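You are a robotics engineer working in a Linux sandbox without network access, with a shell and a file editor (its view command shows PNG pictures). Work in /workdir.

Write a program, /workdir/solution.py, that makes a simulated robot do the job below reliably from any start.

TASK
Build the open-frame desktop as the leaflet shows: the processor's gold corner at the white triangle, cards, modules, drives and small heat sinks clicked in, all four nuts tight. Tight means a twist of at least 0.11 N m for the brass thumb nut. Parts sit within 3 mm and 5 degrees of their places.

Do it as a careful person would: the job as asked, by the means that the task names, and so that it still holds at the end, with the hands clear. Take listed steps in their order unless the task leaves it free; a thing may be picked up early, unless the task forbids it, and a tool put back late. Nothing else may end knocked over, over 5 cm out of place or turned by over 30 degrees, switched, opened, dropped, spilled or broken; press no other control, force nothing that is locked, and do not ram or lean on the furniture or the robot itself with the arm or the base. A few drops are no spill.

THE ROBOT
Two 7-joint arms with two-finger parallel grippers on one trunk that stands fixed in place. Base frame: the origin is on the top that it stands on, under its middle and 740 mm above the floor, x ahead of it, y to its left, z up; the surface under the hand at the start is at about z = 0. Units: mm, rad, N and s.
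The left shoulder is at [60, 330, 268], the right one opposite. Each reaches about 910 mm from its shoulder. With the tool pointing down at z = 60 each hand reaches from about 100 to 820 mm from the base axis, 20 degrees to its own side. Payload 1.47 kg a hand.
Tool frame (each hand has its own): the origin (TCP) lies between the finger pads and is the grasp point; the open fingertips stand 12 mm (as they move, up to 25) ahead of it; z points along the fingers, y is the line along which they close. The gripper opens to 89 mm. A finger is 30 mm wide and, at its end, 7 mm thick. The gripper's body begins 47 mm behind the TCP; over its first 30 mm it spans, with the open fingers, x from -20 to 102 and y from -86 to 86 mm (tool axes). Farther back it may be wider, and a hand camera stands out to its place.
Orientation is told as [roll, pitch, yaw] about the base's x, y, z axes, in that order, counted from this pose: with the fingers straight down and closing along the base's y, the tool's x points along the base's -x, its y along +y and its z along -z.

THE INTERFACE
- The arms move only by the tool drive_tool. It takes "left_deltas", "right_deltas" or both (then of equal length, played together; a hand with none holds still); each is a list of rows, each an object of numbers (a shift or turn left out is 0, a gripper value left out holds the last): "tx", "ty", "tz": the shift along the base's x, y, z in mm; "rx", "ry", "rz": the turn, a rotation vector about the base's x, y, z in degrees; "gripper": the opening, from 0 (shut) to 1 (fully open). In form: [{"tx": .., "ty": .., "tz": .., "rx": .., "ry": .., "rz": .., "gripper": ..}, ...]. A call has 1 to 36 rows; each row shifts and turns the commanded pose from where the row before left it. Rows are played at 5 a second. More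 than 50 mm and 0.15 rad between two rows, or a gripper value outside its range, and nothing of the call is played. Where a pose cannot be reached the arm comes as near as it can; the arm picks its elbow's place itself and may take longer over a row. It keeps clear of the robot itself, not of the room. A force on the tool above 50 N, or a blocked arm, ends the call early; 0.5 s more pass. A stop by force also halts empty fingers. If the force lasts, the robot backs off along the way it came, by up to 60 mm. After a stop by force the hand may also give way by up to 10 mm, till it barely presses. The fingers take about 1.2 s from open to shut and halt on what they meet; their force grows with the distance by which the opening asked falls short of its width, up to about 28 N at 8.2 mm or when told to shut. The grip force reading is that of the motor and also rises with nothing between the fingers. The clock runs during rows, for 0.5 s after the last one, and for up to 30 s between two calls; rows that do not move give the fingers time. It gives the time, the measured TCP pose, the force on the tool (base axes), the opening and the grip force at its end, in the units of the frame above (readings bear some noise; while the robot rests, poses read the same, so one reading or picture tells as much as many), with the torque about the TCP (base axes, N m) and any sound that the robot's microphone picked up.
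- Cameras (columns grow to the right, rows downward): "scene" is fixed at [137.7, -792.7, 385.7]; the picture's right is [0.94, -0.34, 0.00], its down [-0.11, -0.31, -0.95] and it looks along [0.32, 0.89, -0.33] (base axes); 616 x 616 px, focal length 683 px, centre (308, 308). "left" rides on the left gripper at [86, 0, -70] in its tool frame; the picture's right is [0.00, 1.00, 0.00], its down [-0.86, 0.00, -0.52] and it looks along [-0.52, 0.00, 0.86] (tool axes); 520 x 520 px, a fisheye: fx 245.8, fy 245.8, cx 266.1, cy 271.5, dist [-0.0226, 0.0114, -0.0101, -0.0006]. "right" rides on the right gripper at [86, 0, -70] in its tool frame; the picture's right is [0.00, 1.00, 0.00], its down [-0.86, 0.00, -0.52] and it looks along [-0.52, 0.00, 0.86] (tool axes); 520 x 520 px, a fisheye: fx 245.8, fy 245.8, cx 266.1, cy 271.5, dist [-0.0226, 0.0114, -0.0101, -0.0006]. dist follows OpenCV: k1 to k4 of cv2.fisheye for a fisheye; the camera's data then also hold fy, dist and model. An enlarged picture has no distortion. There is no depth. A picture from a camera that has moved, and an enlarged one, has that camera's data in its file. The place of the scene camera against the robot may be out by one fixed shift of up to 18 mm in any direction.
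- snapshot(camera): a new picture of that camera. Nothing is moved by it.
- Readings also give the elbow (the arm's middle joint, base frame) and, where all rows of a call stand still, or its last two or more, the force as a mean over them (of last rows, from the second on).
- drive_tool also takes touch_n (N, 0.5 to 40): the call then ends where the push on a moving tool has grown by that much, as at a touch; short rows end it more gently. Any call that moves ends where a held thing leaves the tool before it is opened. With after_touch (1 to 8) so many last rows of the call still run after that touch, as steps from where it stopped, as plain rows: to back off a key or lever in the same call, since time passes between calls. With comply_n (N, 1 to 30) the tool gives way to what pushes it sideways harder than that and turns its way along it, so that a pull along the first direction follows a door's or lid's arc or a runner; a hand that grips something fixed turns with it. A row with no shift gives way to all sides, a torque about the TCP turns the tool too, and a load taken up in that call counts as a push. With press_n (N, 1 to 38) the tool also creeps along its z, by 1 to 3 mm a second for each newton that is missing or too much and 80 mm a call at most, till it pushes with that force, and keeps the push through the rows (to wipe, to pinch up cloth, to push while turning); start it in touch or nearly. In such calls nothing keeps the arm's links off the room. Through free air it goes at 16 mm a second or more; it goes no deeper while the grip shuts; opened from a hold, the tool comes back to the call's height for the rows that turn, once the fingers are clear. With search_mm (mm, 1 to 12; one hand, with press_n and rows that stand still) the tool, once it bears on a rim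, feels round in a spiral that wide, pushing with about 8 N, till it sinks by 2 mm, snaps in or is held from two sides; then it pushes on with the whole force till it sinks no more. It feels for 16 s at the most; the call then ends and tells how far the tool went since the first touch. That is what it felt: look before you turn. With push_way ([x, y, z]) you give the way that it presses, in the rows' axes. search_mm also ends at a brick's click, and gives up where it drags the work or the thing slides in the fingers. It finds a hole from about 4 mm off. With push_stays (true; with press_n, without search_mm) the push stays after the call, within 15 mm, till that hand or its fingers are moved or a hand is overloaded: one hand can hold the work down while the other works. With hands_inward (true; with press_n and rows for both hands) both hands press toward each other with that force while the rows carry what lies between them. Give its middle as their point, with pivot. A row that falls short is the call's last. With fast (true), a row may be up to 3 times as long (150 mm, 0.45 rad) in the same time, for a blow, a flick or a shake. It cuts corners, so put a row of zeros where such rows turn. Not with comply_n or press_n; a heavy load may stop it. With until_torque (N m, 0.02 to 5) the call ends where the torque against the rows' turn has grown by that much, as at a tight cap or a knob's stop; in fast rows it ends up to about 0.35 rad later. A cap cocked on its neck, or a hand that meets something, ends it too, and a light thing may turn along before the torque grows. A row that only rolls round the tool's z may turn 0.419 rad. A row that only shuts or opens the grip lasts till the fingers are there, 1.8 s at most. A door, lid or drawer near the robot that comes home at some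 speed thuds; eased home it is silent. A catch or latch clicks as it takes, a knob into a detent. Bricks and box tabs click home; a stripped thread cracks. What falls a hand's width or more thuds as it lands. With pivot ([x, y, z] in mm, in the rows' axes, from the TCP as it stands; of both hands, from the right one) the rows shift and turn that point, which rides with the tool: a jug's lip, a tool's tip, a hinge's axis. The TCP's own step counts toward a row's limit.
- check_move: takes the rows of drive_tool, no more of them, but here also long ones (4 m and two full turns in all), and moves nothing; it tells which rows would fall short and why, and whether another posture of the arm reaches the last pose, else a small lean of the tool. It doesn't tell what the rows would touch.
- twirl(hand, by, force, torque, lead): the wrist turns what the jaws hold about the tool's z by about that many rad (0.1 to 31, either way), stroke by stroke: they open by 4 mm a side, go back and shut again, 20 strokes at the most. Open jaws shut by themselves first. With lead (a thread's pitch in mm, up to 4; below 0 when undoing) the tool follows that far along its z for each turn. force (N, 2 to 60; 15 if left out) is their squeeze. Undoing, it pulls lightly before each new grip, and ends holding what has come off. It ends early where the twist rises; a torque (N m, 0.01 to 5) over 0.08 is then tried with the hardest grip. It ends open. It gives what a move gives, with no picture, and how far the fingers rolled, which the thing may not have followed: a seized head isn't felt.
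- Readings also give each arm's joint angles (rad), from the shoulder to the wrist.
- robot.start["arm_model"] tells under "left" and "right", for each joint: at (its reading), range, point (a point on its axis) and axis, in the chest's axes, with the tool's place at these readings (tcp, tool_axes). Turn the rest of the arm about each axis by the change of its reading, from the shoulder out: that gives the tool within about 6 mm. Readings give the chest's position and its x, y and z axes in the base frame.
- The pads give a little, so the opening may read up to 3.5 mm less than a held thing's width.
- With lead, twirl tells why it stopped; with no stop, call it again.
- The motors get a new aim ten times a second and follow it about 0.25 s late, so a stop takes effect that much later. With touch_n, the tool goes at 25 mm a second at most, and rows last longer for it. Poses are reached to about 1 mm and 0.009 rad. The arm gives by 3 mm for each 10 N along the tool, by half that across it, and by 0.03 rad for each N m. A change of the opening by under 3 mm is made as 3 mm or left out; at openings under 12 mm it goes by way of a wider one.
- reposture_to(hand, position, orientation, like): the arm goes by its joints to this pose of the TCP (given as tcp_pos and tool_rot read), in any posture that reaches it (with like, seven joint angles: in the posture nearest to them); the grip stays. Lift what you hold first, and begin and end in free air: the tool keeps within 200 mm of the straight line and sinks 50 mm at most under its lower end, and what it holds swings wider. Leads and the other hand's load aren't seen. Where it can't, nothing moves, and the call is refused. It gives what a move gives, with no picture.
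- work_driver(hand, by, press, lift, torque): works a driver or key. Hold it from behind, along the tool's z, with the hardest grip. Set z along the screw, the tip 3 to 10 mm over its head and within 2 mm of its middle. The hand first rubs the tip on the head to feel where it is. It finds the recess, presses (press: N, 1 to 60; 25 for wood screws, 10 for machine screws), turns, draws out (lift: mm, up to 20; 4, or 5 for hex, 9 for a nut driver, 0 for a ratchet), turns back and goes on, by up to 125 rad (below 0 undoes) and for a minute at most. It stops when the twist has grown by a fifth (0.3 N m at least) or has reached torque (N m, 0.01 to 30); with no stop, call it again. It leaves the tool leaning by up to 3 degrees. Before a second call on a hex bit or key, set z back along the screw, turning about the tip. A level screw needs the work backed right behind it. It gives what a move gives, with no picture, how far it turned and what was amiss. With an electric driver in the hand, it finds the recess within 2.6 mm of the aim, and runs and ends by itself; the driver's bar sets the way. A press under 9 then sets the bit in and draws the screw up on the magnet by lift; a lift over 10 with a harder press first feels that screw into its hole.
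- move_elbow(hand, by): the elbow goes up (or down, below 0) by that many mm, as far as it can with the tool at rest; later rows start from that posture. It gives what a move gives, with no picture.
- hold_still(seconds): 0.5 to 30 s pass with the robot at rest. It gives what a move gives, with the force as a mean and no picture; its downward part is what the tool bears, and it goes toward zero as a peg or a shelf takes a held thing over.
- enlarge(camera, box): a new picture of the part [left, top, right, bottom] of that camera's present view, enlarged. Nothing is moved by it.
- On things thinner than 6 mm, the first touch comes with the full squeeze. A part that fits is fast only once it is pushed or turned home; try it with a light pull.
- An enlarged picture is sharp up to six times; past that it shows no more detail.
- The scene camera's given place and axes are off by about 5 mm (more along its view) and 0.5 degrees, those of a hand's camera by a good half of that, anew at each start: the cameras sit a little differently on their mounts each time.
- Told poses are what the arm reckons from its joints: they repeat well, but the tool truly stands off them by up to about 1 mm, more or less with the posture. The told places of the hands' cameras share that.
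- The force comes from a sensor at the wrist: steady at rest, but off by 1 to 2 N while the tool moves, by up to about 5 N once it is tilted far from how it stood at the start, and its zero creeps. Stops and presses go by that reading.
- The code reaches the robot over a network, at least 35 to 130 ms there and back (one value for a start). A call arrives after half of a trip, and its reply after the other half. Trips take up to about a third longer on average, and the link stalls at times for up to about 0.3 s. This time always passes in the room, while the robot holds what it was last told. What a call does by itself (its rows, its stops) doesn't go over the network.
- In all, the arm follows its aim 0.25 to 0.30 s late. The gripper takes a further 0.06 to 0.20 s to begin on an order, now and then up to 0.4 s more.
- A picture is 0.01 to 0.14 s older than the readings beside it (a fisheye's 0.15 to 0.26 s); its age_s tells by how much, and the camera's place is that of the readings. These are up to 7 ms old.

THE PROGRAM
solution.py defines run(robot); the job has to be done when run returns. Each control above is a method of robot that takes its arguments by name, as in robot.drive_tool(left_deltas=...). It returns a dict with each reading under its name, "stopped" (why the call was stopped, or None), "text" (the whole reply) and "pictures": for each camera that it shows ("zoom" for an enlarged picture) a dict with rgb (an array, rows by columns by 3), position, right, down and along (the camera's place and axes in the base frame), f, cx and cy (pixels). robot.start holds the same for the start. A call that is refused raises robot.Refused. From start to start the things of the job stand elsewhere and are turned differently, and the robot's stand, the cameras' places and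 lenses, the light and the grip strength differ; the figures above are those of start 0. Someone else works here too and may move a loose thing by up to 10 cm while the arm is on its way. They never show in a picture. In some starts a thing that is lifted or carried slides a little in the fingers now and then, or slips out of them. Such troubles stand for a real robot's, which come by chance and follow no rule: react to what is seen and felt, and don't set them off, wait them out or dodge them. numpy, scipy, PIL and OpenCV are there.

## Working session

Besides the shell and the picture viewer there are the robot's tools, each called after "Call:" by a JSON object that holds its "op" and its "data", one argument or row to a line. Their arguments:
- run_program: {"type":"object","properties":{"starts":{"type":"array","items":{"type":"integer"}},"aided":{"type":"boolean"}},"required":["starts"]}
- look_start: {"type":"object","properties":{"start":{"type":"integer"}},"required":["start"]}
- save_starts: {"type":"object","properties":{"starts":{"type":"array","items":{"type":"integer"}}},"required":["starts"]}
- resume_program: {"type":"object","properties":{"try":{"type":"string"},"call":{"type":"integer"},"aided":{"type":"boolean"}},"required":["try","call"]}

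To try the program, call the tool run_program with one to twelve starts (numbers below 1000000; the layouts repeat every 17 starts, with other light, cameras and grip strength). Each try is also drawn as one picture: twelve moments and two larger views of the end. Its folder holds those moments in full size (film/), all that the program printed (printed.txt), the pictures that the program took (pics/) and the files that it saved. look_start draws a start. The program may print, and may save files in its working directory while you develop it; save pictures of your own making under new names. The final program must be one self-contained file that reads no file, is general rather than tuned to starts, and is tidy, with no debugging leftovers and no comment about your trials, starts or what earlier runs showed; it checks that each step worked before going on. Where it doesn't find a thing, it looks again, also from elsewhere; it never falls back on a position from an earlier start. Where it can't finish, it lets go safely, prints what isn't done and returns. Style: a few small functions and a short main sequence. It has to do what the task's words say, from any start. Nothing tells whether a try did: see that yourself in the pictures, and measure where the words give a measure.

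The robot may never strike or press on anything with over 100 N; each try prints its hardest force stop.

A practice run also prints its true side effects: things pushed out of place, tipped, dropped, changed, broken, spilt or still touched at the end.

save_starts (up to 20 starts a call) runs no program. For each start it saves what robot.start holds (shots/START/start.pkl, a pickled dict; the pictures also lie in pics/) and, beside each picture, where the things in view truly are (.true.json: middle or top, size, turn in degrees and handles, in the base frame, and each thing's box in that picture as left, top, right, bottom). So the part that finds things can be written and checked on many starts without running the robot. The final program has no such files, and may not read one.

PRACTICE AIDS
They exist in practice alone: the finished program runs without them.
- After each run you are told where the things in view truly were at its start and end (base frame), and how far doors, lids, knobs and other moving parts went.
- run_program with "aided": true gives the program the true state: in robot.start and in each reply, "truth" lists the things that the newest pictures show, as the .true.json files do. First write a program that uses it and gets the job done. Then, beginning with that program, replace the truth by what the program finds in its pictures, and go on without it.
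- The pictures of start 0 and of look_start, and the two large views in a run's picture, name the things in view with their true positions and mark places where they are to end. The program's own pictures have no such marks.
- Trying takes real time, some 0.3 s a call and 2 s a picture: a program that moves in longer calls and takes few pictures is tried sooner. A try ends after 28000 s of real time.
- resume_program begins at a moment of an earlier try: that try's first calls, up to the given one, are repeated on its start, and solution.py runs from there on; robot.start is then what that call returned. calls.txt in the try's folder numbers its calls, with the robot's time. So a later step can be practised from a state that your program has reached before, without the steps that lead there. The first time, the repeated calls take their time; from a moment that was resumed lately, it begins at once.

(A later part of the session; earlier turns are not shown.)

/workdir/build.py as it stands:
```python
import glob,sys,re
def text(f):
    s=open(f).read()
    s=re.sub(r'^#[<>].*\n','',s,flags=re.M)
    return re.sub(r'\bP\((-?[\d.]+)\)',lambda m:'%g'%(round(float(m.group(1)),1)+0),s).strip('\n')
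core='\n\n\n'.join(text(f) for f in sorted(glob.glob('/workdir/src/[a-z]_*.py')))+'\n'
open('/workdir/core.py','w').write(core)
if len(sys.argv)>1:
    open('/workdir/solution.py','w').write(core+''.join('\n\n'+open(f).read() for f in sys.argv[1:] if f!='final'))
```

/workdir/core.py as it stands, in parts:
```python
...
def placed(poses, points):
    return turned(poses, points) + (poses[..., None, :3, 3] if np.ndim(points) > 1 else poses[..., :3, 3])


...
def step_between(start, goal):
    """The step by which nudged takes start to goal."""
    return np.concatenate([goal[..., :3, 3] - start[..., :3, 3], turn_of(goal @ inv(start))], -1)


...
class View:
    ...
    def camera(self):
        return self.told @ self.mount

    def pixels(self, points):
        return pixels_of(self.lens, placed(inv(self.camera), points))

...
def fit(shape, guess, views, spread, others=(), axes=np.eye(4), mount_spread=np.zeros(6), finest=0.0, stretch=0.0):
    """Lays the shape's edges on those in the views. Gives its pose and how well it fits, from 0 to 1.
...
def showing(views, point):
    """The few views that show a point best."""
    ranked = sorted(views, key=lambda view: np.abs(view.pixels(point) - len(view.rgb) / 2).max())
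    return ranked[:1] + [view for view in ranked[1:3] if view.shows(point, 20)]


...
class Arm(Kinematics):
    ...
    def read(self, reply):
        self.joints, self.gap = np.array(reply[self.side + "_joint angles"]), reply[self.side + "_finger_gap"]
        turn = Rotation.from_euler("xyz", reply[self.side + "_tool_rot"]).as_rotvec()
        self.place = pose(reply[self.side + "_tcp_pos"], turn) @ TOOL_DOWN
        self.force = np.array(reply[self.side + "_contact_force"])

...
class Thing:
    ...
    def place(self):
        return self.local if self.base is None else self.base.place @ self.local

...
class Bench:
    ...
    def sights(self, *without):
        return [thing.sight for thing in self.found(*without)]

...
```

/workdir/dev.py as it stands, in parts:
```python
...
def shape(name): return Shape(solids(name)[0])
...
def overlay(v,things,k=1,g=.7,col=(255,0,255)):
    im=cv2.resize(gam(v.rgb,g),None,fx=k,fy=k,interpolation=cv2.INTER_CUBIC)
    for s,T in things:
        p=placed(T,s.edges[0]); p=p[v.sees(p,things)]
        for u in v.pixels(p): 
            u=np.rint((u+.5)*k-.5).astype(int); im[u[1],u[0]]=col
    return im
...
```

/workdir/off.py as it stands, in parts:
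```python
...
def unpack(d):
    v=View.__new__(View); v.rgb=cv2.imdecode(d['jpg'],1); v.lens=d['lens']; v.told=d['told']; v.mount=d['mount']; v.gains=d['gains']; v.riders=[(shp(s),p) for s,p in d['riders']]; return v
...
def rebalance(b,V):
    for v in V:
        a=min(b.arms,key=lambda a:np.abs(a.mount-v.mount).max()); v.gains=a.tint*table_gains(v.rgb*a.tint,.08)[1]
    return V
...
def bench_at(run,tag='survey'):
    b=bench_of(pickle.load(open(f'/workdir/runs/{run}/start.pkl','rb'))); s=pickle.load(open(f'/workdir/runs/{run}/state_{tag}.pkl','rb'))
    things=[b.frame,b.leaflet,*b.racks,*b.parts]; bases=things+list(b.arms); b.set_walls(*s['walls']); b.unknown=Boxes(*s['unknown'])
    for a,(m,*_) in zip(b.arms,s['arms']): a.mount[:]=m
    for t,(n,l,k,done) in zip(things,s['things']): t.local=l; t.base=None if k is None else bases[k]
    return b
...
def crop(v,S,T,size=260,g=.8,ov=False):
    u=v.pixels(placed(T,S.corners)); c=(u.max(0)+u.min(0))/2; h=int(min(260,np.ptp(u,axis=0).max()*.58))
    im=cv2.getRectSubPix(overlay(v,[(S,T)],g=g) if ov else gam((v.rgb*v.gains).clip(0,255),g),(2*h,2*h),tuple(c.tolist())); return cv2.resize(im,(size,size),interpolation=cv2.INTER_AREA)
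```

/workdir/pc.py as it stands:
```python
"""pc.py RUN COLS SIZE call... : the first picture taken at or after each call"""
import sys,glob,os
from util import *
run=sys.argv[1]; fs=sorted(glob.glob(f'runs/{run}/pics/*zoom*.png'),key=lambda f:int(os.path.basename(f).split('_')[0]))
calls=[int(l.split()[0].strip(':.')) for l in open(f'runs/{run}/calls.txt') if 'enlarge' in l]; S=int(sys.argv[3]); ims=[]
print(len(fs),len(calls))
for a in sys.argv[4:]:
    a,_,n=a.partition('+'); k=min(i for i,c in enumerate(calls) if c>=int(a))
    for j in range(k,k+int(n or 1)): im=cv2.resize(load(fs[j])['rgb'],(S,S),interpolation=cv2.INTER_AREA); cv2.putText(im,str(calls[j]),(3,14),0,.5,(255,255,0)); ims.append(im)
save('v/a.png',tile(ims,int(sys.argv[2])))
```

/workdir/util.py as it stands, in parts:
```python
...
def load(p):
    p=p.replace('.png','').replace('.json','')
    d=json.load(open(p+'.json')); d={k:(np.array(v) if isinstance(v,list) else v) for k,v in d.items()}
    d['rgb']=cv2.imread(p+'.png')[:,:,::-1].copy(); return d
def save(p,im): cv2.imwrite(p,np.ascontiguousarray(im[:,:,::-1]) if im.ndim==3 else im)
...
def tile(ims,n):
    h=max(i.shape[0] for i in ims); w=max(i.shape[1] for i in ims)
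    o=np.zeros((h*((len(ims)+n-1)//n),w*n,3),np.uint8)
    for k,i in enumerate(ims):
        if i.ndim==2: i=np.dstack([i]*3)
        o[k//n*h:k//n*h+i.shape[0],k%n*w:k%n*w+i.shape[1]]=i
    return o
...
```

View /workdir/v/a.png

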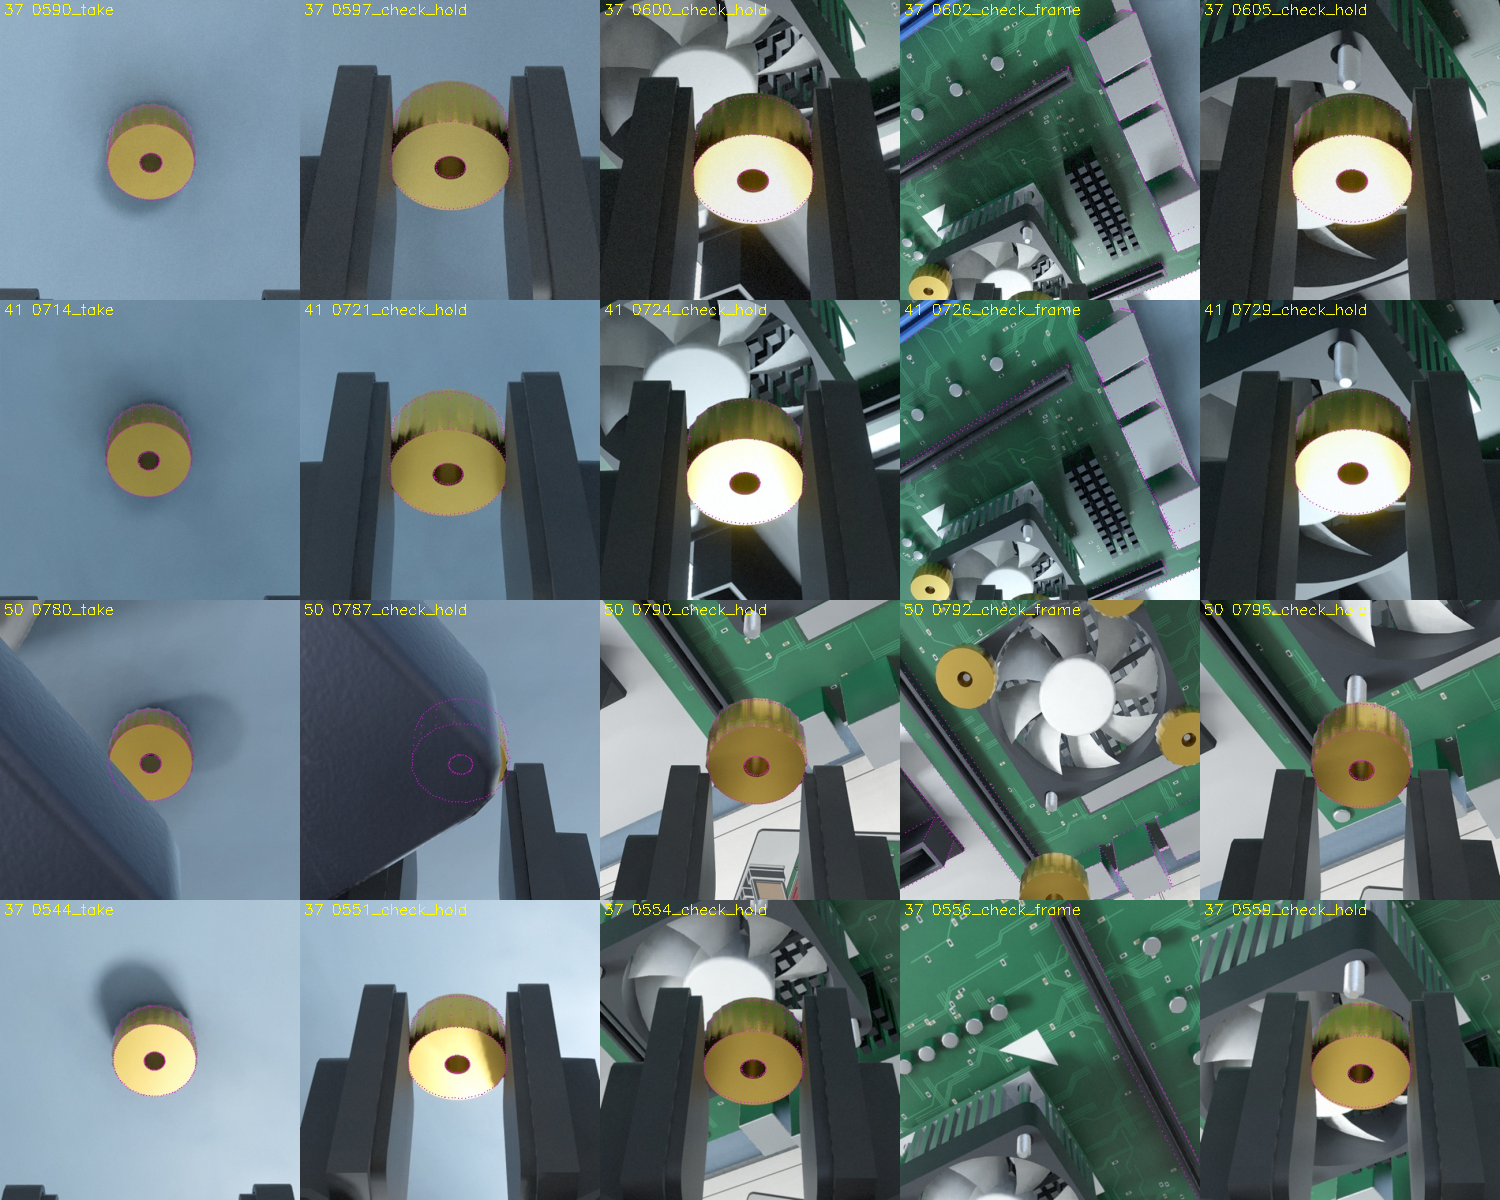

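```bash
cd /workdir && python3 - <<'EOF'
import glob,re
for f in sorted(glob.glob('runs/01[89]*/dev.txt')):
    o=[]
    for t in open(f).read().split('=====')[1:]:
        if 'nut' not in t.splitlines()[0]: continue
        for seg in t.split('screw_down SCREWED')[:-1]:
            seg=seg[seg.rfind('fit check_frame'):]
            H=[eval(x) for x in re.findall(r'HEIGHT \w+ (\[.*?\])',seg)]
            tw=re.findall(r' twirl .*?-> (\[.*?\]).*?rolled\': ([\d.]+)',seg); z0=re.findall(r'-> (\[.*?\])',seg[:seg.find(' twirl ')])[-1]
            F=re.findall(r'F (\[.*?\])',seg[:seg.find(' twirl ')])[-2]
            ok='rose to' in seg
            o.append('%s%s z%.1f f%.1f r%.0f s%.1f'%('T' if ok else 'F','~' if 'search_mm' in seg else '',H[-1][2],(eval(F)[0]**2+eval(F)[1]**2)**.5,sum(float(r) for _,r in tw),eval(z0)[2]-eval(tw[-1][0])[2]))
    print(f[5:16],' | '.join(o))
EOF
grep -h "leant\|hardest press" runs/019*/dev.txt | grep -o "the [a-z ]* leant[^|]*\|so far: [0-9]* N" | sort | uniq -c | sort -rn | head -20
```

```text
018_start34 T z5.4 f3.2 r40 s6.7 | T z3.1 f1.8 r36 s2.7 | T z2.8 f1.2 r33 s5.2 | T z2.7 f3.5 r34 s4.4
018_start36 T z5.0 f1.7 r40 s5.2 | T~ z4.4 f3.8 r38 s6.6 | T z4.9 f2.5 r32 s4.6 | T z3.6 f3.8 r39 s9.9
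018_start39 T z3.8 f2.0 r39 s4.6 | T z4.1 f0.8 r37 s3.9 | T~ z4.0 f4.0 r37 s2.4 | T z4.9 f2.6 r35 s3.5
018_start44 T~ z5.4 f3.4 r39 s7.9 | T z3.6 f1.9 r37 s5.8 | T~ z3.7 f3.2 r36 s6.3 | T~ z3.0 f3.2 r35 s7.3
018_start46 T z3.9 f1.5 r40 s6.2 | T z3.5 f2.1 r39 s3.8 | T z2.7 f2.0 r32 s5.6 | T z3.4 f2.6 r33 s5.9
018_start47 
019_start35 
019_start37 T~ z2.8 f4.3 r39 s5.6 | F z5.5 f3.6 r5 s-2.1 | F z2.3 f1.9 r4 s0.9
019_start38 
019_start40 T z1.5 f3.3 r40 s6.5 | T z2.5 f5.1 r37 s5.6 | T z2.4 f4.1 r34 s7.9 | F z2.8 f3.8 r32 s-2.5
019_start41 T~ z2.2 f2.1 r38 s5.3 | F z7.1 f2.5 r4 s-1.6 | T~ z2.6 f4.4 r39 s4.6 | T~ z3.2 f6.1 r34 s5.0
019_start42 T z2.3 f4.0 r51 s7.2 | T z3.1 f2.7 r51 s9.5 | F~ z4.6 f3.8 r9 s-1.3 | F z-3.5 f3.0 r79 s1.8
019_start43 T z4.3 f3.6 r43 s6.3 | T~ z3.0 f3.0 r37 s3.4 | T z1.7 f3.5 r37 s2.6
019_start45 T z2.5 f5.9 r41 s4.8 | T z2.8 f3.7 r37 s8.3 | T z3.2 f1.6 r16 s2.5
019_start50 T z6.8 f1.4 r44 s12.7 | T z3.1 f2.4 r38 s11.1 | T z3.0 f1.8 r38 s4.3 | F z7.6 f3.0 r5 s7.1
     15 so far: 75 N
     14 so far: 54 N
     12 so far: 39 N
      3 so far: 68 N
      2 the left forearm leant on something, up to 55 N 
      2 so far: 52 N
      1 the left upper arm leant on something, up to 6 N 
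      1 the left upper arm leant on something, up to 18 N 
      1 the left upper arm leant on something, up to 14 N 
      1 the left upper arm leant on something, up to 13 N 
      1 the left upper arm leant on something, up to 11 N 
      1 the left forearm leant on something, up to 6 N 
      1 the left forearm leant on something, up to 52 N 
      1 the left forearm leant on something, up to 49 N 
      1 the left forearm leant on something, up to 12 N 
      1 so far: 55 N
```

```bash
cd /workdir && for s in 37 40 41 42 43 45 50; do echo "## $s"; python3 - $s <<'EOF'
import sys,re
L=open(f'runs/019_start{sys.argv[1]}/dev.txt').read().splitlines(); part=''; last=None
for i,l in enumerate(L):
    if l.startswith('====='): part=l[6:20]
    if 'leant' in l and 'TEXT' not in l or 'blocked' in l and 'TEXT' not in l and 'SAY' not in l and 'TROUBLE' not in l: print(part,re.sub(r"F \[.*?\]|the commanded pose is now the measured one|, ",' ',l)[:210])
EOF
done | head -30; grep -c . runs/019_start50/calls.txt; grep -h "TEXT.*felt\|TEXT.*feel\|TEXT.*search" runs/019*/dev.txt | sed 's/[0-9.-]\+/N/g; s/hardest press[^|]*|//; s/stops so far[^|]*|//; s/head pan[^|]*|//' | sort | uniq -c | sort -rn | cut -c1-330 | head
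```

```text
## 37
## 40
6 thumb nut   510 t1124 drive l 24x{tx: 0.1 ty: 0.3 tz: -0.3 rx: -2.89 ry: -4.32 rz: -162.93} {} -> [414.4 164.1 103.0]   g 27.5 {'stopped': ' the arm was blocked (forearm on something outside); th'} J [1.94 -0.56 -1.49 2.
6 thumb nut   511 t1129 twirl l  {hand: left by: 16 lead: 0.7 torque: 0.16} -> [414.1 165.7 103.0]   g 18.0 {'stopped': 'the arm was blocked (forearm on something outside); the' 'fingers rolled': 0.157 'strokes': 1} J [1.9
6 thumb nut   512 t1130 drive l 17x{tx: 1.6 ty: 0.1 tz: -0.3 rx: -2.4 ry: -1.55 rz: -112.45} {} -> [414.0 165.7 103.0]   g 18.0 {'stopped': ' the arm was blocked (forearm on something outside); th'} J [1.94 -0.59 -1.48 2.4
6 thumb nut   513 t1133 twirl l  {hand: left by: 16 lead: 0.7 torque: 0.16} -> [414.0 165.6 103.1]   g 18.0 {'stopped': 'the arm was blocked; the commanded pose is now the meas'} J [1.95 -0.62 -1.48 2.44 -0.8 0.94 -2.3] E 
6 thumb nut   514 t1134 drive l 16x{tx: 1.7 ty: 0.2 tz: -0.3 rx: -2.38 ry: -0.74 rz: -107.94} {} -> [413.9 165.6 103.1]   g 18.0 {'stopped': ' the arm was blocked (forearm on something outside); th'} J [1.95 -0.62 -1.48 2.
6 thumb nut   515 t1138 twirl l  {hand: left by: 16 lead: 0.7 torque: 0.16} -> [413.8 165.5 103.1]   g 18.0 {'stopped': 'the arm was blocked (forearm on something outside); the' 'fingers rolled': 0.017 'strokes': 1} J [1.9
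6 thumb nut   516 t1140 drive l 15x{tx: 1.9 ty: 0.3 tz: -0.3 rx: -2.35 ry: 0.52 rz: -102.69} {} -> [413.7 165.4 103.2]   g 18.0 {'stopped': ' the arm was blocked (forearm on something outside); th'} J [1.94 -0.57 -1.47 2.4
6 thumb nut   518 t1204 drive l 15x{tx: 0.9 ty: 0.7 tz: -0.3 rx: -2.23 ry: 1.11 rz: -99.2} {} -> [415.0 166.1 101.6]   g 27.5 {'stopped': ' the arm was blocked; the commanded pose is now the mea'} J [1.94 -0.61 -1.48 2.46 
7 thumb nut   559 t1356 drive l 24x{tx: -0.6 ty: -0.3 tz: -0.3 rx: -4.26 ry: -4.52 rz: -162.78} {} -> [366.7 117.1 101.7]   g 26.7 {'stopped': ' the arm was blocked; the commanded pose is now the mea'} J [2.15 -1.24 -1.4 2
7 thumb nut   561 t1434 drive l 23x{tx: -0.5 ty: -0.3 tz: -0.3 rx: -4.25 ry: -4.41 rz: -155.11} {} -> [367.4 117.1 98.7]   g 27.5 {'stopped': ' the arm was blocked (upper arm on something outside); '} J [2.16 -1.25 -1.4 2.
8 thumb nut   604 t1606 drive l 24x{tx: 0.5 ty: 0.5 tz: -0.3 rx: -6.33 ry: -6.26 rz: -163.07} {} -> [414.7 112.6 105.7]   g 27.5 {'stopped': ' the arm was blocked; the commanded pose is now the mea'} J [-0.89 1.51 1.77 2.2
8 thumb nut   606 t1686 drive l 18x{tx: -0.6 ty: 0.2 tz: -0.3 rx: -2.68 ry: -5.68 rz: -119.9} {} -> [416.8 116.7 105.0]   g 26.7 {'stopped': ' the arm was blocked; the commanded pose is now the mea'} J [-0.92 1.4 1.74 2.3 
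8 thumb nut   608 t1714 drive l 21x{tx: -0.4 ty: -1.3 tz: -0.3 rx: -3.16 ry: -6.51 rz: -141.95} {} -> [415.9 115.9 107.8]   g 26.7 {'stopped': ' the arm was blocked; the commanded pose is now the mea'} J [-0.91 1.41 1.75 2
8 thumb nut   610 t1718 drive l 7x{tx: 0.8 tz: -0.3 rx: -1.01 ry: -2.23 rz: -43.73} {} -> [416.2 115.6 108.4]   g 0.0 {'stopped': ' the arm was blocked; the commanded pose is now the mea'} J [-0.91 1.43 1.76 2.28 -1.3 1.57
8 thumb nut   612 t1721 drive l 7x{tx: 1.6 ty: 0.7 tz: -0.3 rx: -1.01 ry: -2.23 rz: -43.38} {} -> [415.3 116.7 108.3]   g 0.0 {'stopped': ' the arm was blocked (upper arm on something outside); '} J [-0.9 1.44 1.76 2.29 -1
8 thumb nut   614 t1724 drive l 7x{tx: 1.5 ty: -0.2 tz: -0.3 rx: -1.36 ry: -2.12 rz: -43.39} {} -> [418.6 104.1 108.3]   g 0.0 {'stopped': ' the arm was blocked; the commanded pose is now the mea'} J [-0.86 1.44 1.75 2.26 
## 41
## 42
## 43
6 thumb nut   649 t1513 drive l 24x{tx: -0.1 ty: -0.4 tz: -0.3 rx: -3.06 ry: -6.23 rz: -162.65} {} -> [376.7 157.8 105.1]   g 26.7 {'stopped': ' the arm was blocked (forearm on something outside); th'} J [1.78 -0.56 -1.31 
6 thumb nut   651 t1576 drive l 11x{ty: -0.2 tz: -0.3 rx: -1.62 ry: -1.51 rz: -68.95} {} -> [375.5 157.0 103.5]   g 26.7 {'stopped': ' the arm was blocked (forearm on something outside); th'} J [1.8 -0.56 -1.32 2.56 -0.71 
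7 thumb nut   951 t2414 drive l 24x{tx: -0.4 tz: -0.3 rx: -2.54 ry: 2.63 rz: -162.97} {} -> [336.6 96.2 103.3]   g 27.6 {'stopped': ' the arm was blocked (forearm on something outside); th'} J [2.42 -1.92 -1.22 2.45 -1.51 
## 45
## 50
7 thumb nut   744 t1894 drive l 24x{ty: 0.5 tz: -0.3 rx: -5.23 ry: -9.64 rz: -162.56} {} -> [387.3 121.8 103.2]   g 27.5 {'stopped': ' the arm was blocked; the commanded pose is now the mea'} J [2.04 -0.75 -1.47 2.46 -0.87
7 thumb nut   745 t1896 twirl l  {hand: left by: 16 lead: 0.7 torque: 0.16} -> [387.7 122.5 103.2]   g 18.1 {'stopped': 'the arm was blocked; the commanded pose is now the meas'} J [2.04 -0.75 -1.47 2.46 -0.87 0.97 -2.28] 
7 thumb nut   746 t1897 drive l 15x{tx: -0.1 ty: 1.1 tz: -0.3 rx: -3.04 ry: -5.5 rz: -101.84} {} -> [387.5 122.1 103.1]   g 18.1 {'stopped': ' the arm was blocked (forearm on something outside); th'} J [2.06 -0.81 -1.47 2.
7 thumb nut   748 t1960 drive l 12x{tx: -0.2 ty: 1.8 tz: -0.3 rx: -2.99 ry: -2.88 rz: -79.01} {} -> [387.5 122.3 102.1]   g 27.5 {'stopped': ' the arm was blocked; the commanded pose is now the mea'} J [2.06 -0.8 -1.47 2.4
1832
```

```bash
cd /workdir && python3 lg.py 019_start45 8 -v | awk '/HEIGHT feel/&&!s{s=1} s{print}' | grep -v HEIGHT | cut -c1-260; grep -h -A1 "search_mm" runs/019_start4[12]/dev.txt | grep -v '^--' | cut -c1-330 | head -12; grep -c search_mm runs/019*/dev.txt
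```

```text
  801 t2149 drive r 9x{tz: -19.38} {touch_n: 4} -> [354.6,171.9,105.9] F [0.4,0.7,0.6] g 18.0 {'stopped': ' touch'}
  802 t2150 drive r 1x{tz: -2.0} {} -> [354.6,172.0,105.9] F [-0.7,-1.3,4.2] g 18.0 
  803 t2151 drive r 1x{tx: -0.11,ty: -0.27,tz: -1.36} {} -> [354.6,172.0,105.9] F [-1.3,-2.3,6.0] g 18.0 
  804 t2152 drive r 1x{tx: -0.17,ty: -0.37,tz: -0.64} {} -> [354.6,171.9,105.9] F [-1.3,-0.9,6.8] g 18.0 
  805 t2153 drive r 1x{tx: 0.28,ty: 0.64,tz: 4.0,rx: 0.1,ry: -0.05} {} -> [354.6,171.9,105.9] F [0.4,0.8,1.0] g 18.0 
  806 t2212 twirl r  {hand: right,by: 16,lead: 0.7,torque: 0.16} -> [354.8,172.2,103.1] F [0.5,0.6,-0.1] g 26.9 {'stopped': 'it turns too hard,or the strokes slip,at about 0.15 N','fingers r
     TEXT head pan,tilt: [0.237,1.127] | fingers rolled: 15.307 | strokes: 7 | stopped: it turns too hard,or the strokes slip,at about 0.15 N m
  807 t2218 drive r 25x{tx: -0.2,ty: -0.3,tz: -0.3,rx: -1.1,ry: 1.6,rz: 167.71} {} -> [354.7,171.8,102.5] F [0.4,0.5,0.1] g 26.9 
  808 t2233 twirl r  {hand: right,by: 16,lead: 0.7,torque: 0.16} -> [355.0,170.8,103.4] F [0.4,0.3,0.4] g 26.9 {'stopped': 'the twist at the wrist rose to the torque asked for','fingers rolled
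     TEXT head pan,tilt: [0.237,1.127] | fingers rolled: 0.611 | strokes: 2 | stopped: the twist at the wrist rose to the torque asked for
screw_down SCREWED True from 3.2 (84.1s)
  809 t2234 drive r 1x{gripper: 0.29} {} -> [354.9,170.8,103.4] F [0.3,0.4,0.3] g 26.9 
  810 t2235 drive r 4x{tx: -0.25,ty: 0.43,tz: 65.0} {} -> [354.8,171.2,168.2] F [0.5,0.1,0.1] g 26.9 
RESULT True
  689 t1642 drive r 5x{} {press_n: 10, push_way: [0, 0, -1], search_mm: 2.5} -> [323.9, 150.5, 104.8] F [0.7, -0.6, -0.3] g 17.7 {'stopped': ' it sank and bears again, or is held from two sides; th', 'the right tool went since the first touch': [-3.5, -0.5, -5.2]}
     TEXT right joints allow a turn about the tool's z of: [5.236, -2.094] | the right tool went since the first touch: [-3.5, -0.5, -5.2] | stopped in row 5 (right hand): it sank and bears again, or is held from two sides; the commanded pose is now the measured one
  794 t2049 drive r 5x{} {press_n: 10, push_way: [0, 0, -1], search_mm: 2.5} -> [373.1, 153.7, 104.6] F [-0.1, 2.9, 5.6] g 18.0 {'the right tool went since the first touch': [-3.8, 0.9, -5.5]}
     TEXT right joints allow a turn about the tool's z of: [5.236, -1.92] | the right tool went since the first touch: [-3.8, 0.9, -5.5]
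  1045 t2890 drive l 5x{} {press_n: 10, push_way: [0, 0, -1], search_mm: 2.5} -> [379.7, 105.4, 104.6] F [-5.5, 0.2, 8.8] g 17.7 {'the left tool went since the first touch': [0.3, 3.3, -5.2]}
     TEXT left joints allow a turn about the tool's z of: [4.712, -1.396] | the left tool went since the first touch: [0.3, 3.3, -5.2]
  1089 t3118 drive l 5x{} {press_n: 10, push_way: [0, 0, -1], search_mm: 2.5} -> [354.6, 63.8, 70.5] F [0.4, -0.2, 0.7] g 6.8 {'stopped': ' it sank and bears again, or is held from two sides; th', 'the left tool went since the first touch': [-1.3, 0.5, 0.1]}
     TEXT left joints allow a turn about the tool's z of: [3.84, -2.269] | the left tool went since the first touch: [-1.3, 0.5, 0.1] | stopped in row 5 (left hand): it sank and bears again, or is held from two sides; the commanded pose is now the measured one
  1182 t3272 drive r 5x{} {press_n: 10, push_way: [0, 0, -1], search_mm: 2.5} -> [242.2, 59.6, 60.6] F [-1.3, 2.1, 5.2] g 52.0 {'the right tool went since the first touch': [-0.8, -0.9, -2.5]}
     TEXT right joints allow a turn about the tool's z of: [3.491, -2.793] | the right tool went since the first touch: [-0.8, -0.9, -2.5]
  1220 t3323 drive r 5x{} {press_n: 10, push_way: [0, 0, -1], search_mm: 2.5} -> [235.6, 194.2, 76.5] F [0.3, -0.4, -1.5] g 6.8 {'stopped': ' it sank and bears again, or is held from two sides; th', 'the right tool went since the first touch': [-0.1, -0.1, -3.7], 'heard': 'snap'}
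     TEXT right joints allow a turn about the tool's z of: [2.443, -4.887] | the right tool went since the first touch: [-0.1, -0.1, -3.7] | heard: snap | stopped in row 5 (right hand): it sank and bears again, or is held from two sides; the commanded pose is now the measured one
runs/019_start35/dev.txt:0
runs/019_start37/dev.txt:9
runs/019_start38/dev.txt:0
runs/019_start40/dev.txt:5
runs/019_start41/dev.txt:7
runs/019_start42/dev.txt:20
runs/019_start43/dev.txt:3
runs/019_start45/dev.txt:4
runs/019_start50/dev.txt:6
```

```bash
cd /workdir && grep -h -A1 "search_mm" runs/01[89]*/dev.txt | grep TEXT | sed 's/[0-9.-]\+/N/g; s/hardest press[^|]*|//; s/stops so far[^|]*|//; s/head pan[^|]*|//' | sort | uniq -c | sort -rn | cut -c1-400 | head; ls runs/019_start45 | head -20; ls runs/019*/stray_* | wc -l
```

```text
     19      TEXT right joints allow a turn about the tool's z of: [N, N] | the right tool went since the first touch: [N, N, N]
     15      TEXT left joints allow a turn about the tool's z of: [N, N] | the left tool went since the first touch: [N, N, N] |   stopped in row N (left hand): it sank and bears again, or is held from two sides; the commanded pose is now the measured one
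     13      TEXT left joints allow a turn about the tool's z of: [N, N] | the left tool went since the first touch: [N, N, N] | stopped in row N (left hand): it sank and bears again, or is held from two sides; the commanded pose is now the measured one
      9      TEXT left joints allow a turn about the tool's z of: [N, N] | the left tool went since the first touch: [N, N, N] |  stopped in row N (left hand): it sank and bears again, or is held from two sides; the commanded pose is now the measured one
      8      TEXT left joints allow a turn about the tool's z of: [N, N] | the left tool went since the first touch: [N, N, N]
      7      TEXT right joints allow a turn about the tool's z of: [N, N] | the right tool went since the first touch: [N, N, N] | stopped in row N (right hand): it sank and bears again, or is held from two sides; the commanded pose is now the measured one
      7      TEXT right joints allow a turn about the tool's z of: [N, N] | the right tool went since the first touch: [N, N, N] |  stops so far: N, the hardest at N N
      6      TEXT right joints allow a turn about the tool's z of: [N, N] | the right tool went since the first touch: [N, N, N] |  stops so far: N
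      5      TEXT right joints allow a turn about the tool's z of: [N, N] | the right tool went since the first touch: [N, N, N] |   stopped in row N (right hand): it sank and bears again, or is held from two sides; the commanded pose is now the measured one
      3      TEXT left joints allow a turn about the tool's z of: [N, N] | the left tool went since the first touch: [N, N, N] | heard: snap |   stopped in row N (left hand): it sank and bears again, or is held from two sides; the commanded pose is now the measured one
calls.txt
dev.txt
film
film.png
ov
pics
printed.txt
solution.py
start.pkl
state_0.pkl
state_1.pkl
state_10.pkl
state_11.pkl
state_12.pkl
state_13.pkl
state_14.pkl
state_15.pkl
state_16.pkl
state_17.pkl
state_18.pkl
448
```

```bash
cd /workdir && ls runs/019_start45/pics | tail -3; python3 - <<'EOF'
import pickle,glob
for s in (45,37,43,50,41,40):
    seen={}
    for f in sorted(glob.glob(f'runs/019_start{s}/stray_*.pkl'),key=lambda f:int(f.split('_')[-1][:-4])):
        d=pickle.load(open(f,'rb'))
        if 5<=d['k']<=8: print(s,f.split('_')[-1],d['k'],d['radius'],[(n,t['centre'],t['tilt']) for n,t in d['truth'][-3:]]); break
EOF
python3 pc.py 019_start45 3 420 815+3
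```

```text
993_zoom.png
996_zoom.json
996_zoom.png
45 573.pkl 7 130.05 []
37 635.pkl 6 130.0 []
43 449.pkl 5 295.2 []
50 827.pkl 8 130.0 []
41 633.pkl 5 278.8 []
40 627.pkl 8 130.0 []
411 411
```

```bash
cd /workdir && export OMP_NUM_THREADS=1 OPENBLAS_NUM_THREADS=1 && python3 build.py && cat > t12.py <<'EOF'
from off import *
def stray(run,n):
    d=pickle.load(open(f'runs/{run}/stray_{n}.pkl','rb')); bench_at.cache_clear(); b=bench_at(run,'s%d'%n)
    st=pickle.load(open(f'runs/{run}/state_s{n}.pkl','rb'))
    for t,(nm,l,k,dn) in zip([b.frame,b.leaflet,*b.racks,*b.parts],st['things']): t.done,t.strayed=dn
    d['views']=rebalance(b,[unpack(v) for v in d['views']]); d['part']=b.parts[d['k']]; return b,d
def strays(run): return sorted(int(f.split('_')[-1][:-4]) for f in glob.glob(f'runs/{run}/stray_*.pkl'))
if __name__=='__main__':
    run='019_start45'; n=[n for n in strays(run) if n>830][1]; b,d=stray(run,n); ims=[]
    for p in b.parts[5:9]:
        S=b.frame.place@p.seats[0]; T,q=fit(p.shape,S,d['views'],np.array([1,1,3,.03,.03,.01]),b.sights(p)); print(step_between(S,T).round(2),q)
    for v in d['views']: ims.append(crop(v,b.parts[4].shape,b.parts[4].place,420))
    save('v/a.png',tile(ims,3))
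EOF
python3 t12.py
```

```text
[ 1.84  1.29 -0.58 -0.01 -0.01 -0.  ] 0.5642684195663147
[ 1.29  1.26 -0.18 -0.    0.02 -0.  ] 0.5527546700519078
[ 1.49  1.52  3.89 -0.01  0.01  0.  ] 0.5814485013929369
[ 1.65  1.36  2.06 -0.02 -0.01 -0.  ] 0.5443277468637802
```

View /workdir/v/a.png

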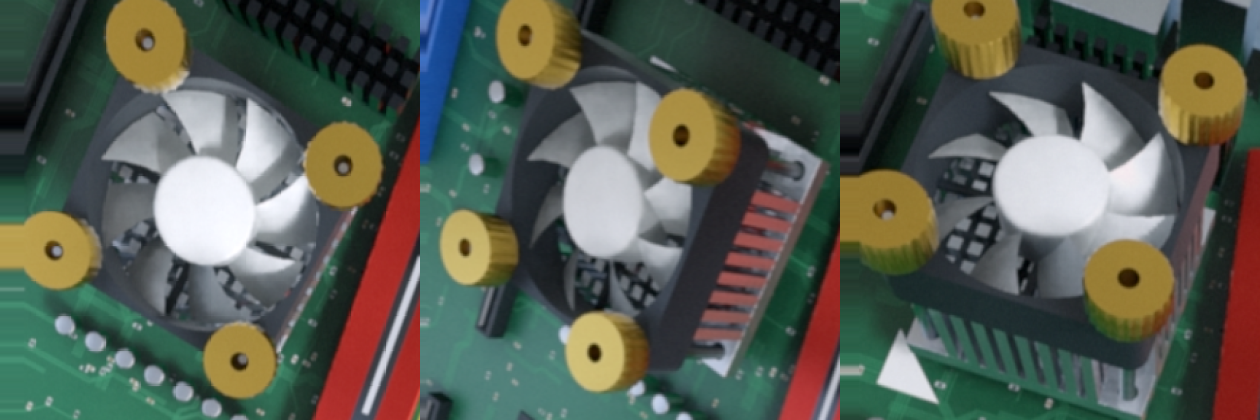

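```bash
cd /workdir && export OMP_NUM_THREADS=1 OPENBLAS_NUM_THREADS=1 && cat > t13.py <<'EOF'
from t12 import *
# first close-up after each drop that went wrong: the find, and the true place
ims=[]
for s,ks in [(37,(0,13)),(40,(13,)),(41,(0,7)),(43,(5,13)),(45,(13,9)),(50,(13,2,8))]:
    run=f'019_start{s}'; L=[(n,pickle.load(open(f'runs/{run}/stray_{n}.pkl','rb'))['k']) for n in strays(run)]
    for k in ks:
        ns=[n for n,kk in L if kk==k]; i=2 if (s,k) in((37,0),(50,2)) else 0
        b,d=stray(run,ns[i]); p=d['part']; T=d['out'][0]; c=placed(T,p.shape.middle); v=showing(d['views'],c)[0]
        def cut(im,c,v):
            u=v.pixels(np.array(c,float)); h=int(max(45,p.shape.radius*1.3)*v.lens['f']/np.linalg.norm(v.camera[:3,3]-c)); return cv2.resize(cv2.getRectSubPix(im,(2*h,2*h),tuple(u.tolist())),(250,250),interpolation=cv2.INTER_CUBIC)
        a=cut(overlay(v,[(p.shape,T)],g=.8),c,v); cv2.putText(a,f'{s} {p.name[:8]} n{ns[i]} q%.2f'%d['out'][1],(3,14),0,.5,(255,255,0)); ims.append(a)
        if d['truth']:
            c=min((np.array(t['centre']) for n,t in d['truth'][-2:]),key=lambda x:np.linalg.norm(x-c)); v=showing(d['views'],c)[0]; a=cut(gam((v.rgb*v.gains).clip(0,255),.8),c,v); cv2.putText(a,'true %s t%s'%(c.astype(int),d['truth'][-1][1]['tilt']),(3,14),0,.5,(255,255,0))
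        else: a=cv2.resize(gam(d['views'][0].rgb,.8),(250,250),interpolation=cv2.INTER_AREA)
        ims.append(a)
save('v/a.png',tile(ims,6))
EOF
python3 t13.py
```

```text
(no output)
```

View /workdir/v/a.png

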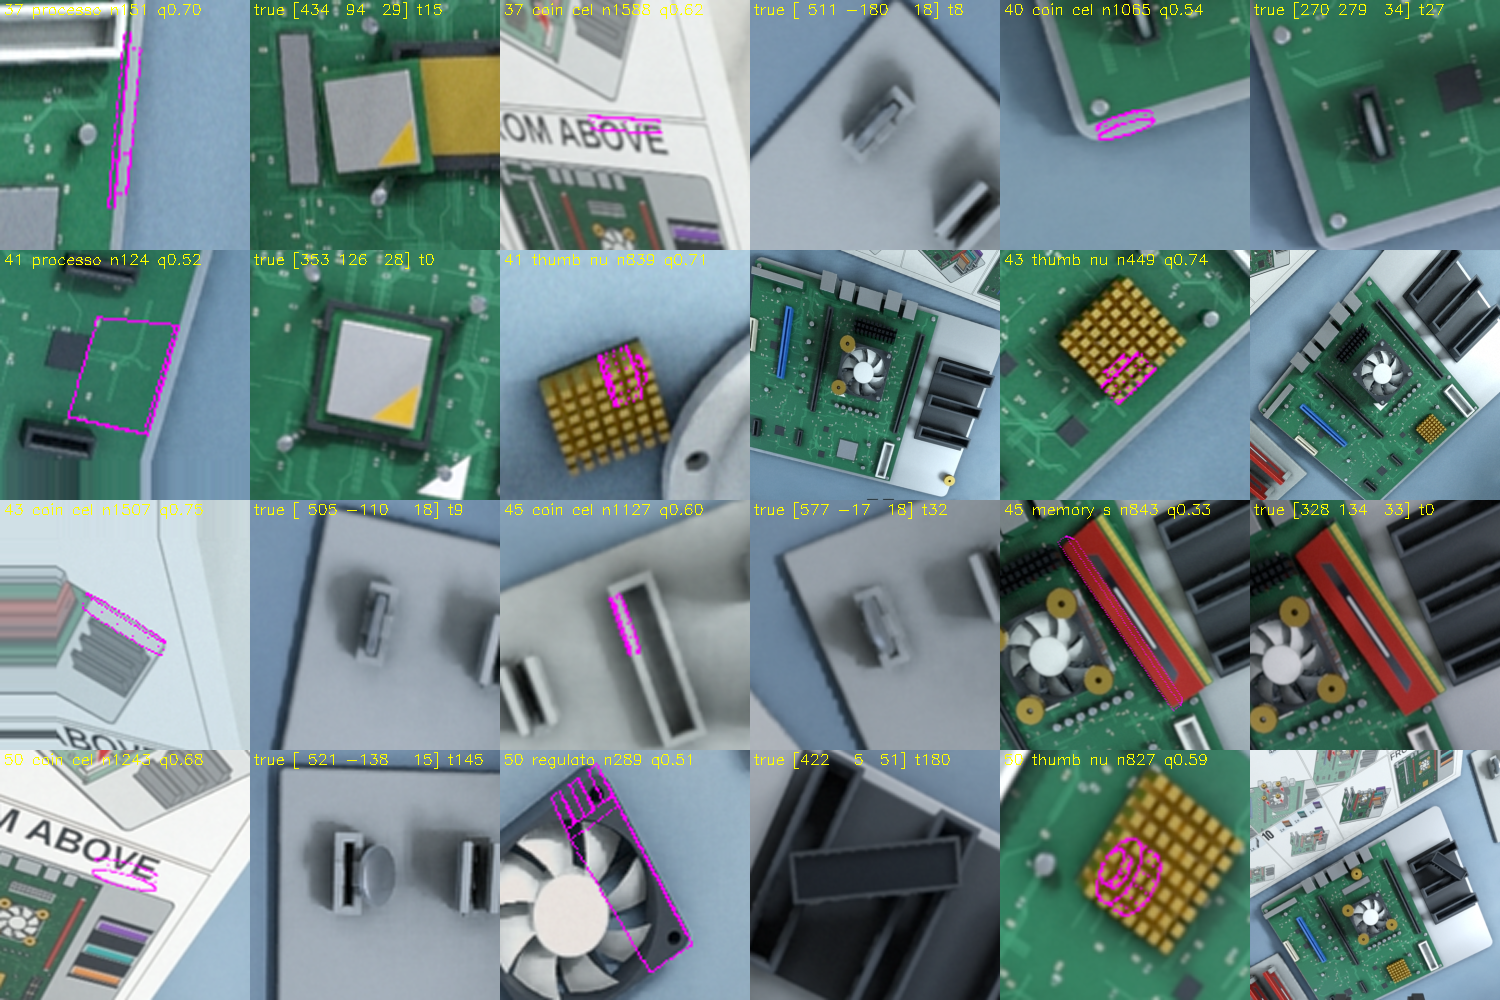

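```bash
cd /workdir && g(){ python3 lg.py 019_start$1 $2 -v | sed "s/the commanded pose is n.*//; s/'stopped': //; s/{} //; s/drive //" | grep -v "STATE\|truth\|HEIGHT" | awk -v a="$3" -v b="$4" -v n="${5:-1}" '$0~a{c++} c>=n{print; if($0~b&&p)exit; p=1}' | cut -c1-170; echo; }; g 43 0 "fit take" "SAY"; g 50 0 "fit take" SAY; g 45 13 "fit take" SAY; g 50 14 choose SAY;  g 50 14 choose SAY 4; g 43 14 "fit take" SAY 4; g 45 17 "fit take" SAY 3;  g 45 17 "fit take" SAY 4
```

```text
  fit take #102 q0.51 d [-0.19,-0.17,0.01] [0.1,0.0,0.0] f1478 err [-0.1,0.0,-0.2]
  103 t215 r 2x{tx: -0.05,ty: -0.26,tz: -19.99,rx: 0.06,ry: 0.03} -> [430.1,-145.0,89.3] F [-0.3,0.1,0.4] g 38.4 
  104 t218 r 12x{tx: 0.2,tz: -45.0} {touch_n: 5} -> [429.5,-145.2,45.0] F [-0.3,-0.2,0.5] g 38.4 
  105 t220 r 1x{gripper: 0.0} -> [430.3,-144.8,46.8] F [-0.4,-0.1,1.5] g 0.0 {' the held thing left the tool; 
  106 t221 r 1x{gripper: 0.43} -> [430.3,-144.8,46.7] F [-0.3,-0.2,0.0] g 38.8 
  107 t223 r 4x{tx: -0.32,ty: 0.13,tz: 64.9} -> [429.9,-144.8,111.7] F [-0.3,0.0,0.1] g 38.8 
take TROUBLE the fingers missed the processor
SAY processor: the fingers missed the processor

  fit take #103 q0.58 d [0.8,-0.02,-0.03] [0.2,0.0,0.2] f1478 err [-0.3,0.1,-1.8]
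  104 t202 l 2x{tx: 0.94,ty: -0.37,tz: -20.03,rx: 0.21,ry: -0.01,rz: 0.17} -> [444.1,-159.7,87.1] F [0.3,0.0,0.1] g 38.9 
  105 t205 l 12x{tx: 0.35,tz: -45.0} {touch_n: 5} -> [444.8,-159.9,42.4] F [0.1,-0.2,0.0] g 38.9 
  106 t206 l 1x{gripper: 0.0} -> [445.2,-160.5,44.5] F [0.1,0.6,3.2] g 31.3 
  107 t208 l 5x{tx: 0.65,ty: -0.58,tz: 24.26,rx: -0.16,ry: -0.06} {touch_n: 4.5} -> [444.7,-160.7,67.7] F [0.1,0.1,-0.4] g 31.3 
  108 t209 l 5x{tz: -22.0} {touch_n: 10} -> [444.9,-160.2,45.4] F [0.1,-0.2,-0.3] g 31.3 
  109 t210 l 1x{gripper: 0.44} -> [444.8,-160.3,45.3] F [0.6,-0.1,0.1] g 38.9 
  110 t212 l 4x{tx: -0.98,ty: 0.28,tz: 65.8,rx: 0.11} -> [444.0,-159.8,110.9] F [0.2,0.0,-0.3] g 38.9 
SAY processor: the processor sticks

  fit take #1110 q0.48 d [-0.04,-0.49,-0.01] [0.0,0.0,-2.9] f1476 err [-1.0,-0.3,-0.8]
  1111 t3022 r 2x{tx: 0.04,ty: -0.43,tz: -20.01,rx: -0.05,ry: 0.03,rz: -2.89} -> [543.0,-109.4,91.5] F [0.3,0.7,-0.1] g 10.8 
  1112 t3025 r 12x{tx: 0.06,ty: -0.06,tz: -45.0} {touch_n: 5} -> [543.1,-109.7,46.4] F [0.1,0.7,-0.2] g 10.8 
  1113 t3026 r 1x{gripper: 0.0} -> [543.3,-109.7,46.4] F [0.3,0.2,-0.1] g 3.6 
  1114 t3028 r 5x{tx: 0.36,ty: 0.54,tz: 22.69,rx: -0.02,ry: 0.13,rz: 0.29} {touch_n: 4.5} -> [543.2,-108.8,68.8] F [0.1,-0.9,-3.0] g 3.6 
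  1115 t3029 r 3x{tz: 38.0} -> [543.4,-108.8,107.1] F [0.0,-0.2,-3.2] g 4.1 
  fit check_hold #1117 q0.25 d [0.05,0.33,1.16] [-0.3,0.0,-0.2] f1284 err [-1.7,-2.1,-2.0]
choose coin cell right [(5.1,[0.0,0.0,40.0],[-0.01,0.0,-1.0],0.0)] (0.2s)
  1118 t3033 repos r  {hand: right} -> [551.0,-105.0,278.9] F [0.4,0.6,2.6] g 0.0 {' the held thing left the tool; 
     TEXT head pan,tilt: [0.239,1.127] | heard: thud | stopped (right hand): the held thing left the tool; 
offer TROUBLE the coin cell slipped out of the fingers
SAY coin cell: the coin cell slipped out of the fingers

choose network card left [(10.5,[-10.0,87.0,84.0],[0.97,0.0,-0.26],4.8),(10.6,[4.0,10.0,45.0],[0.0,0.26,-0.97],9.2)] (2.8s)
  1361 t3455 l 1x{gripper: 0.21} -> [398.1,467.5,168.8] F [-0.8,0.5,0.4] g 18.9 
  fit take #1364 q0.64 d [0.09,-0.64,-0.12] [-0.2,0.2,-0.2] f544 err [5.3,0.5,-0.6]
  1365 t3461 l 2x{tx: 1.99,ty: 1.83,tz: -19.93,rx: -0.16,ry: 0.18,rz: -0.16} -> [419.4,501.1,79.8] F [0.4,0.3,0.1] g 18.9 
  1366 t3464 l 12x{tx: 3.92,ty: 5.29,tz: -44.52} {touch_n: 5} -> [423.6,505.7,37.0] F [0.2,0.3,0.7] g 18.9 {' touch'}
  1367 t3465 l 1x{tx: -0.04,ty: -0.06,tz: 0.49} -> [422.7,505.5,36.8] F [0.6,0.3,0.5] g 18.9 
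  1368 t3466 l 1x{gripper: 0.0} -> [422.6,505.5,36.7] F [0.5,0.2,0.2] g 1.3 
  1369 t3468 l 1x{gripper: 0.21} -> [422.7,505.6,36.8] F [0.6,0.3,0.3] g 18.9 
  1370 t3469 l 4x{tx: -6.66,ty: -7.84,tz: 63.57,ry: -0.11} -> [416.4,497.2,101.4] F [0.7,0.5,0.3] g 18.9 
take TROUBLE the fingers missed the network card
SAY network card: the fingers missed the network card

choose network card left [(1.0,[-12.0,100.0,72.0],[1.0,0.0,0.0],3.8),(10.6,[4.0,7.0,53.0],[0.0,0.26,-0.97],8.3)] (3.3s)
  1408 t3548 l 1x{gripper: 0.1} -> [340.3,489.6,176.9] F [0.4,0.7,0.4] g 8.0 
  fit take #1411 q0.52 d [0.35,-0.8,-0.04] [-0.2,0.1,0.1] f781 err [5.7,-0.1,-0.9]
  1412 t3553 l 2x{tx: 2.01,ty: -0.22,tz: -19.94,rx: -0.22,ry: 0.06,rz: 0.06} -> [448.3,519.9,73.4] F [0.7,0.2,0.2] g 8.0 
  1413 t3556 l 12x{tx: 3.46,ty: 0.36,tz: -44.87} {touch_n: 5} -> [451.8,520.3,29.1] F [0.7,0.3,0.0] g 8.0 
  1414 t3557 l 1x{gripper: 0.0} -> [451.8,520.3,29.1] F [0.5,0.3,0.1] g 0.0 
  1415 t3558 l 1x{gripper: 0.1} -> [451.8,520.3,29.1] F [0.8,0.3,0.1] g 10.1 
  1416 t3560 l 4x{tx: -4.84,ty: -0.77,tz: 65.29,rx: 0.2,ry: 0.16,rz: 0.07} -> [447.2,519.0,94.5] F [0.7,0.1,0.1] g 10.1 
take TROUBLE the fingers missed the network card
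SAY network card: the fingers missed the network card

  fit take #1854 q0.40 d [0.24,0.09,-0.36] [-0.4,-0.2,0.0] f564 err [-5.3,0.4,-0.4]
  1855 t4731 l 2x{tx: -10.59,ty: -0.24,tz: -17.24,rx: -0.4,ry: -0.22,rz: 0.05} -> [457.6,506.3,73.9] F [3.2,0.1,-3.5] g 60.8 
  1856 t4734 l 12x{tx: -23.67,ty: -2.07,tz: -38.22} {touch_n: 5} -> [433.9,504.7,37.0] F [2.8,0.4,0.1] g 60.8 
  1857 t4736 l 1x{gripper: 0.0} -> [434.5,503.5,38.7] F [2.0,-2.0,5.1] g 52.4 
  1858 t4738 l 6x{tx: 1.05,ty: -1.46,tz: 24.96,rx: -0.39,ry: -0.14,rz: -0.32} {touch_n: 4.5} -> [434.3,502.9,61.2] F [3.0,-0.1,-4.1] g 52.4 
  1859 t4739 l 5x{tz: -22.0} {touch_n: 10} -> [434.3,503.1,38.7] F [2.6,0.0,-2.7] g 52.4 
  1860 t4740 l 1x{gripper: 0.68} -> [434.3,503.1,38.7] F [3.1,-0.2,-3.5] g 60.8 
  1861 t4742 l 4x{tx: 33.89,ty: 3.03,tz: 55.24,rx: -0.19,ry: 0.03,rz: 0.12} -> [468.2,506.3,94.0] F [3.0,-0.2,-3.9] g 60.8 
SAY network card: the network card sticks

  fit take #1576 q0.28 d [1.42,0.03,-0.04] [0.0,1.5,0.2] f811 err [0.0,-0.4,-1.9]
  1577 t3996 r 2x{tx: 3.21,ty: 1.01,tz: -19.46,ry: 1.5,rz: 0.22} -> [388.3,-156.1,70.4] F [-0.1,0.3,0.1] g 77.5 
  1578 t4000 r 12x{tx: -0.84,ty: 2.39,tz: -44.93} {touch_n: 5} -> [387.0,-153.5,29.3] F [-0.8,-0.8,1.8] g 77.5 {' touch'}
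  1579 t4001 r 1x{tx: 0.01,ty: -0.03,tz: 0.5} -> [386.2,-153.3,29.7] F [0.1,-0.2,1.3] g 77.5 
  1580 t4002 r 1x{gripper: 0.0} -> [390.3,-149.2,38.8] F [-2.1,5.4,15.9] g 34.1 
  1581 t4005 r 1x{gripper: 0.87} -> [390.7,-148.7,39.6] F [-0.5,0.3,-0.2] g 77.5 
  1582 t4006 r 4x{tx: 4.02,ty: 1.97,tz: 74.74,rx: -0.85,ry: -0.7,rz: 0.7} -> [390.6,-152.3,104.8] F [-0.4,0.3,-0.4] g 77.5 
take TROUBLE the fingers missed the teal disk drive
SAY teal disk drive: the fingers missed the teal disk drive

  fit take #1606 q0.36 d [-1.99,0.25,0.65] [-0.4,-2.3,-0.1] f624 err [-2.2,0.0,-2.5]
  1607 t4086 r 2x{tx: -4.56,ty: 0.7,tz: -20.64,rx: -0.38,ry: -2.32,rz: -0.05} -> [373.2,-174.2,68.1] F [-0.1,0.4,-0.2] g 77.5 
  1608 t4088 r 12x{tx: 1.94,ty: -0.34,tz: -44.96} {touch_n: 5} -> [376.0,-173.9,23.4] F [-0.4,0.5,0.1] g 77.5 
  1609 t4090 r 1x{gripper: 0.0} -> [376.6,-173.5,25.1] F [-0.7,1.6,4.6] g 70.1 
  1610 t4092 r 5x{tx: 1.17,ty: 0.78,tz: 24.34,rx: 0.24,ry: -0.11} {touch_n: 4.5} -> [376.7,-173.3,47.7] F [-0.4,0.3,-1.3] g 70.1 
  1611 t4093 r 5x{tz: -22.0} {touch_n: 10} -> [376.8,-173.5,26.1] F [-0.1,0.3,-1.1] g 70.1 
  1612 t4095 r 1x{gripper: 0.88} -> [376.7,-173.5,26.1] F [-0.3,0.3,0.1] g 78.5 
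  1613 t4096 r 4x{tx: -2.83,ty: 0.22,tz: 65.93} -> [373.5,-172.3,91.4] F [-0.2,0.3,-0.3] g 78.5 
SAY teal disk drive: the teal disk sticks
```

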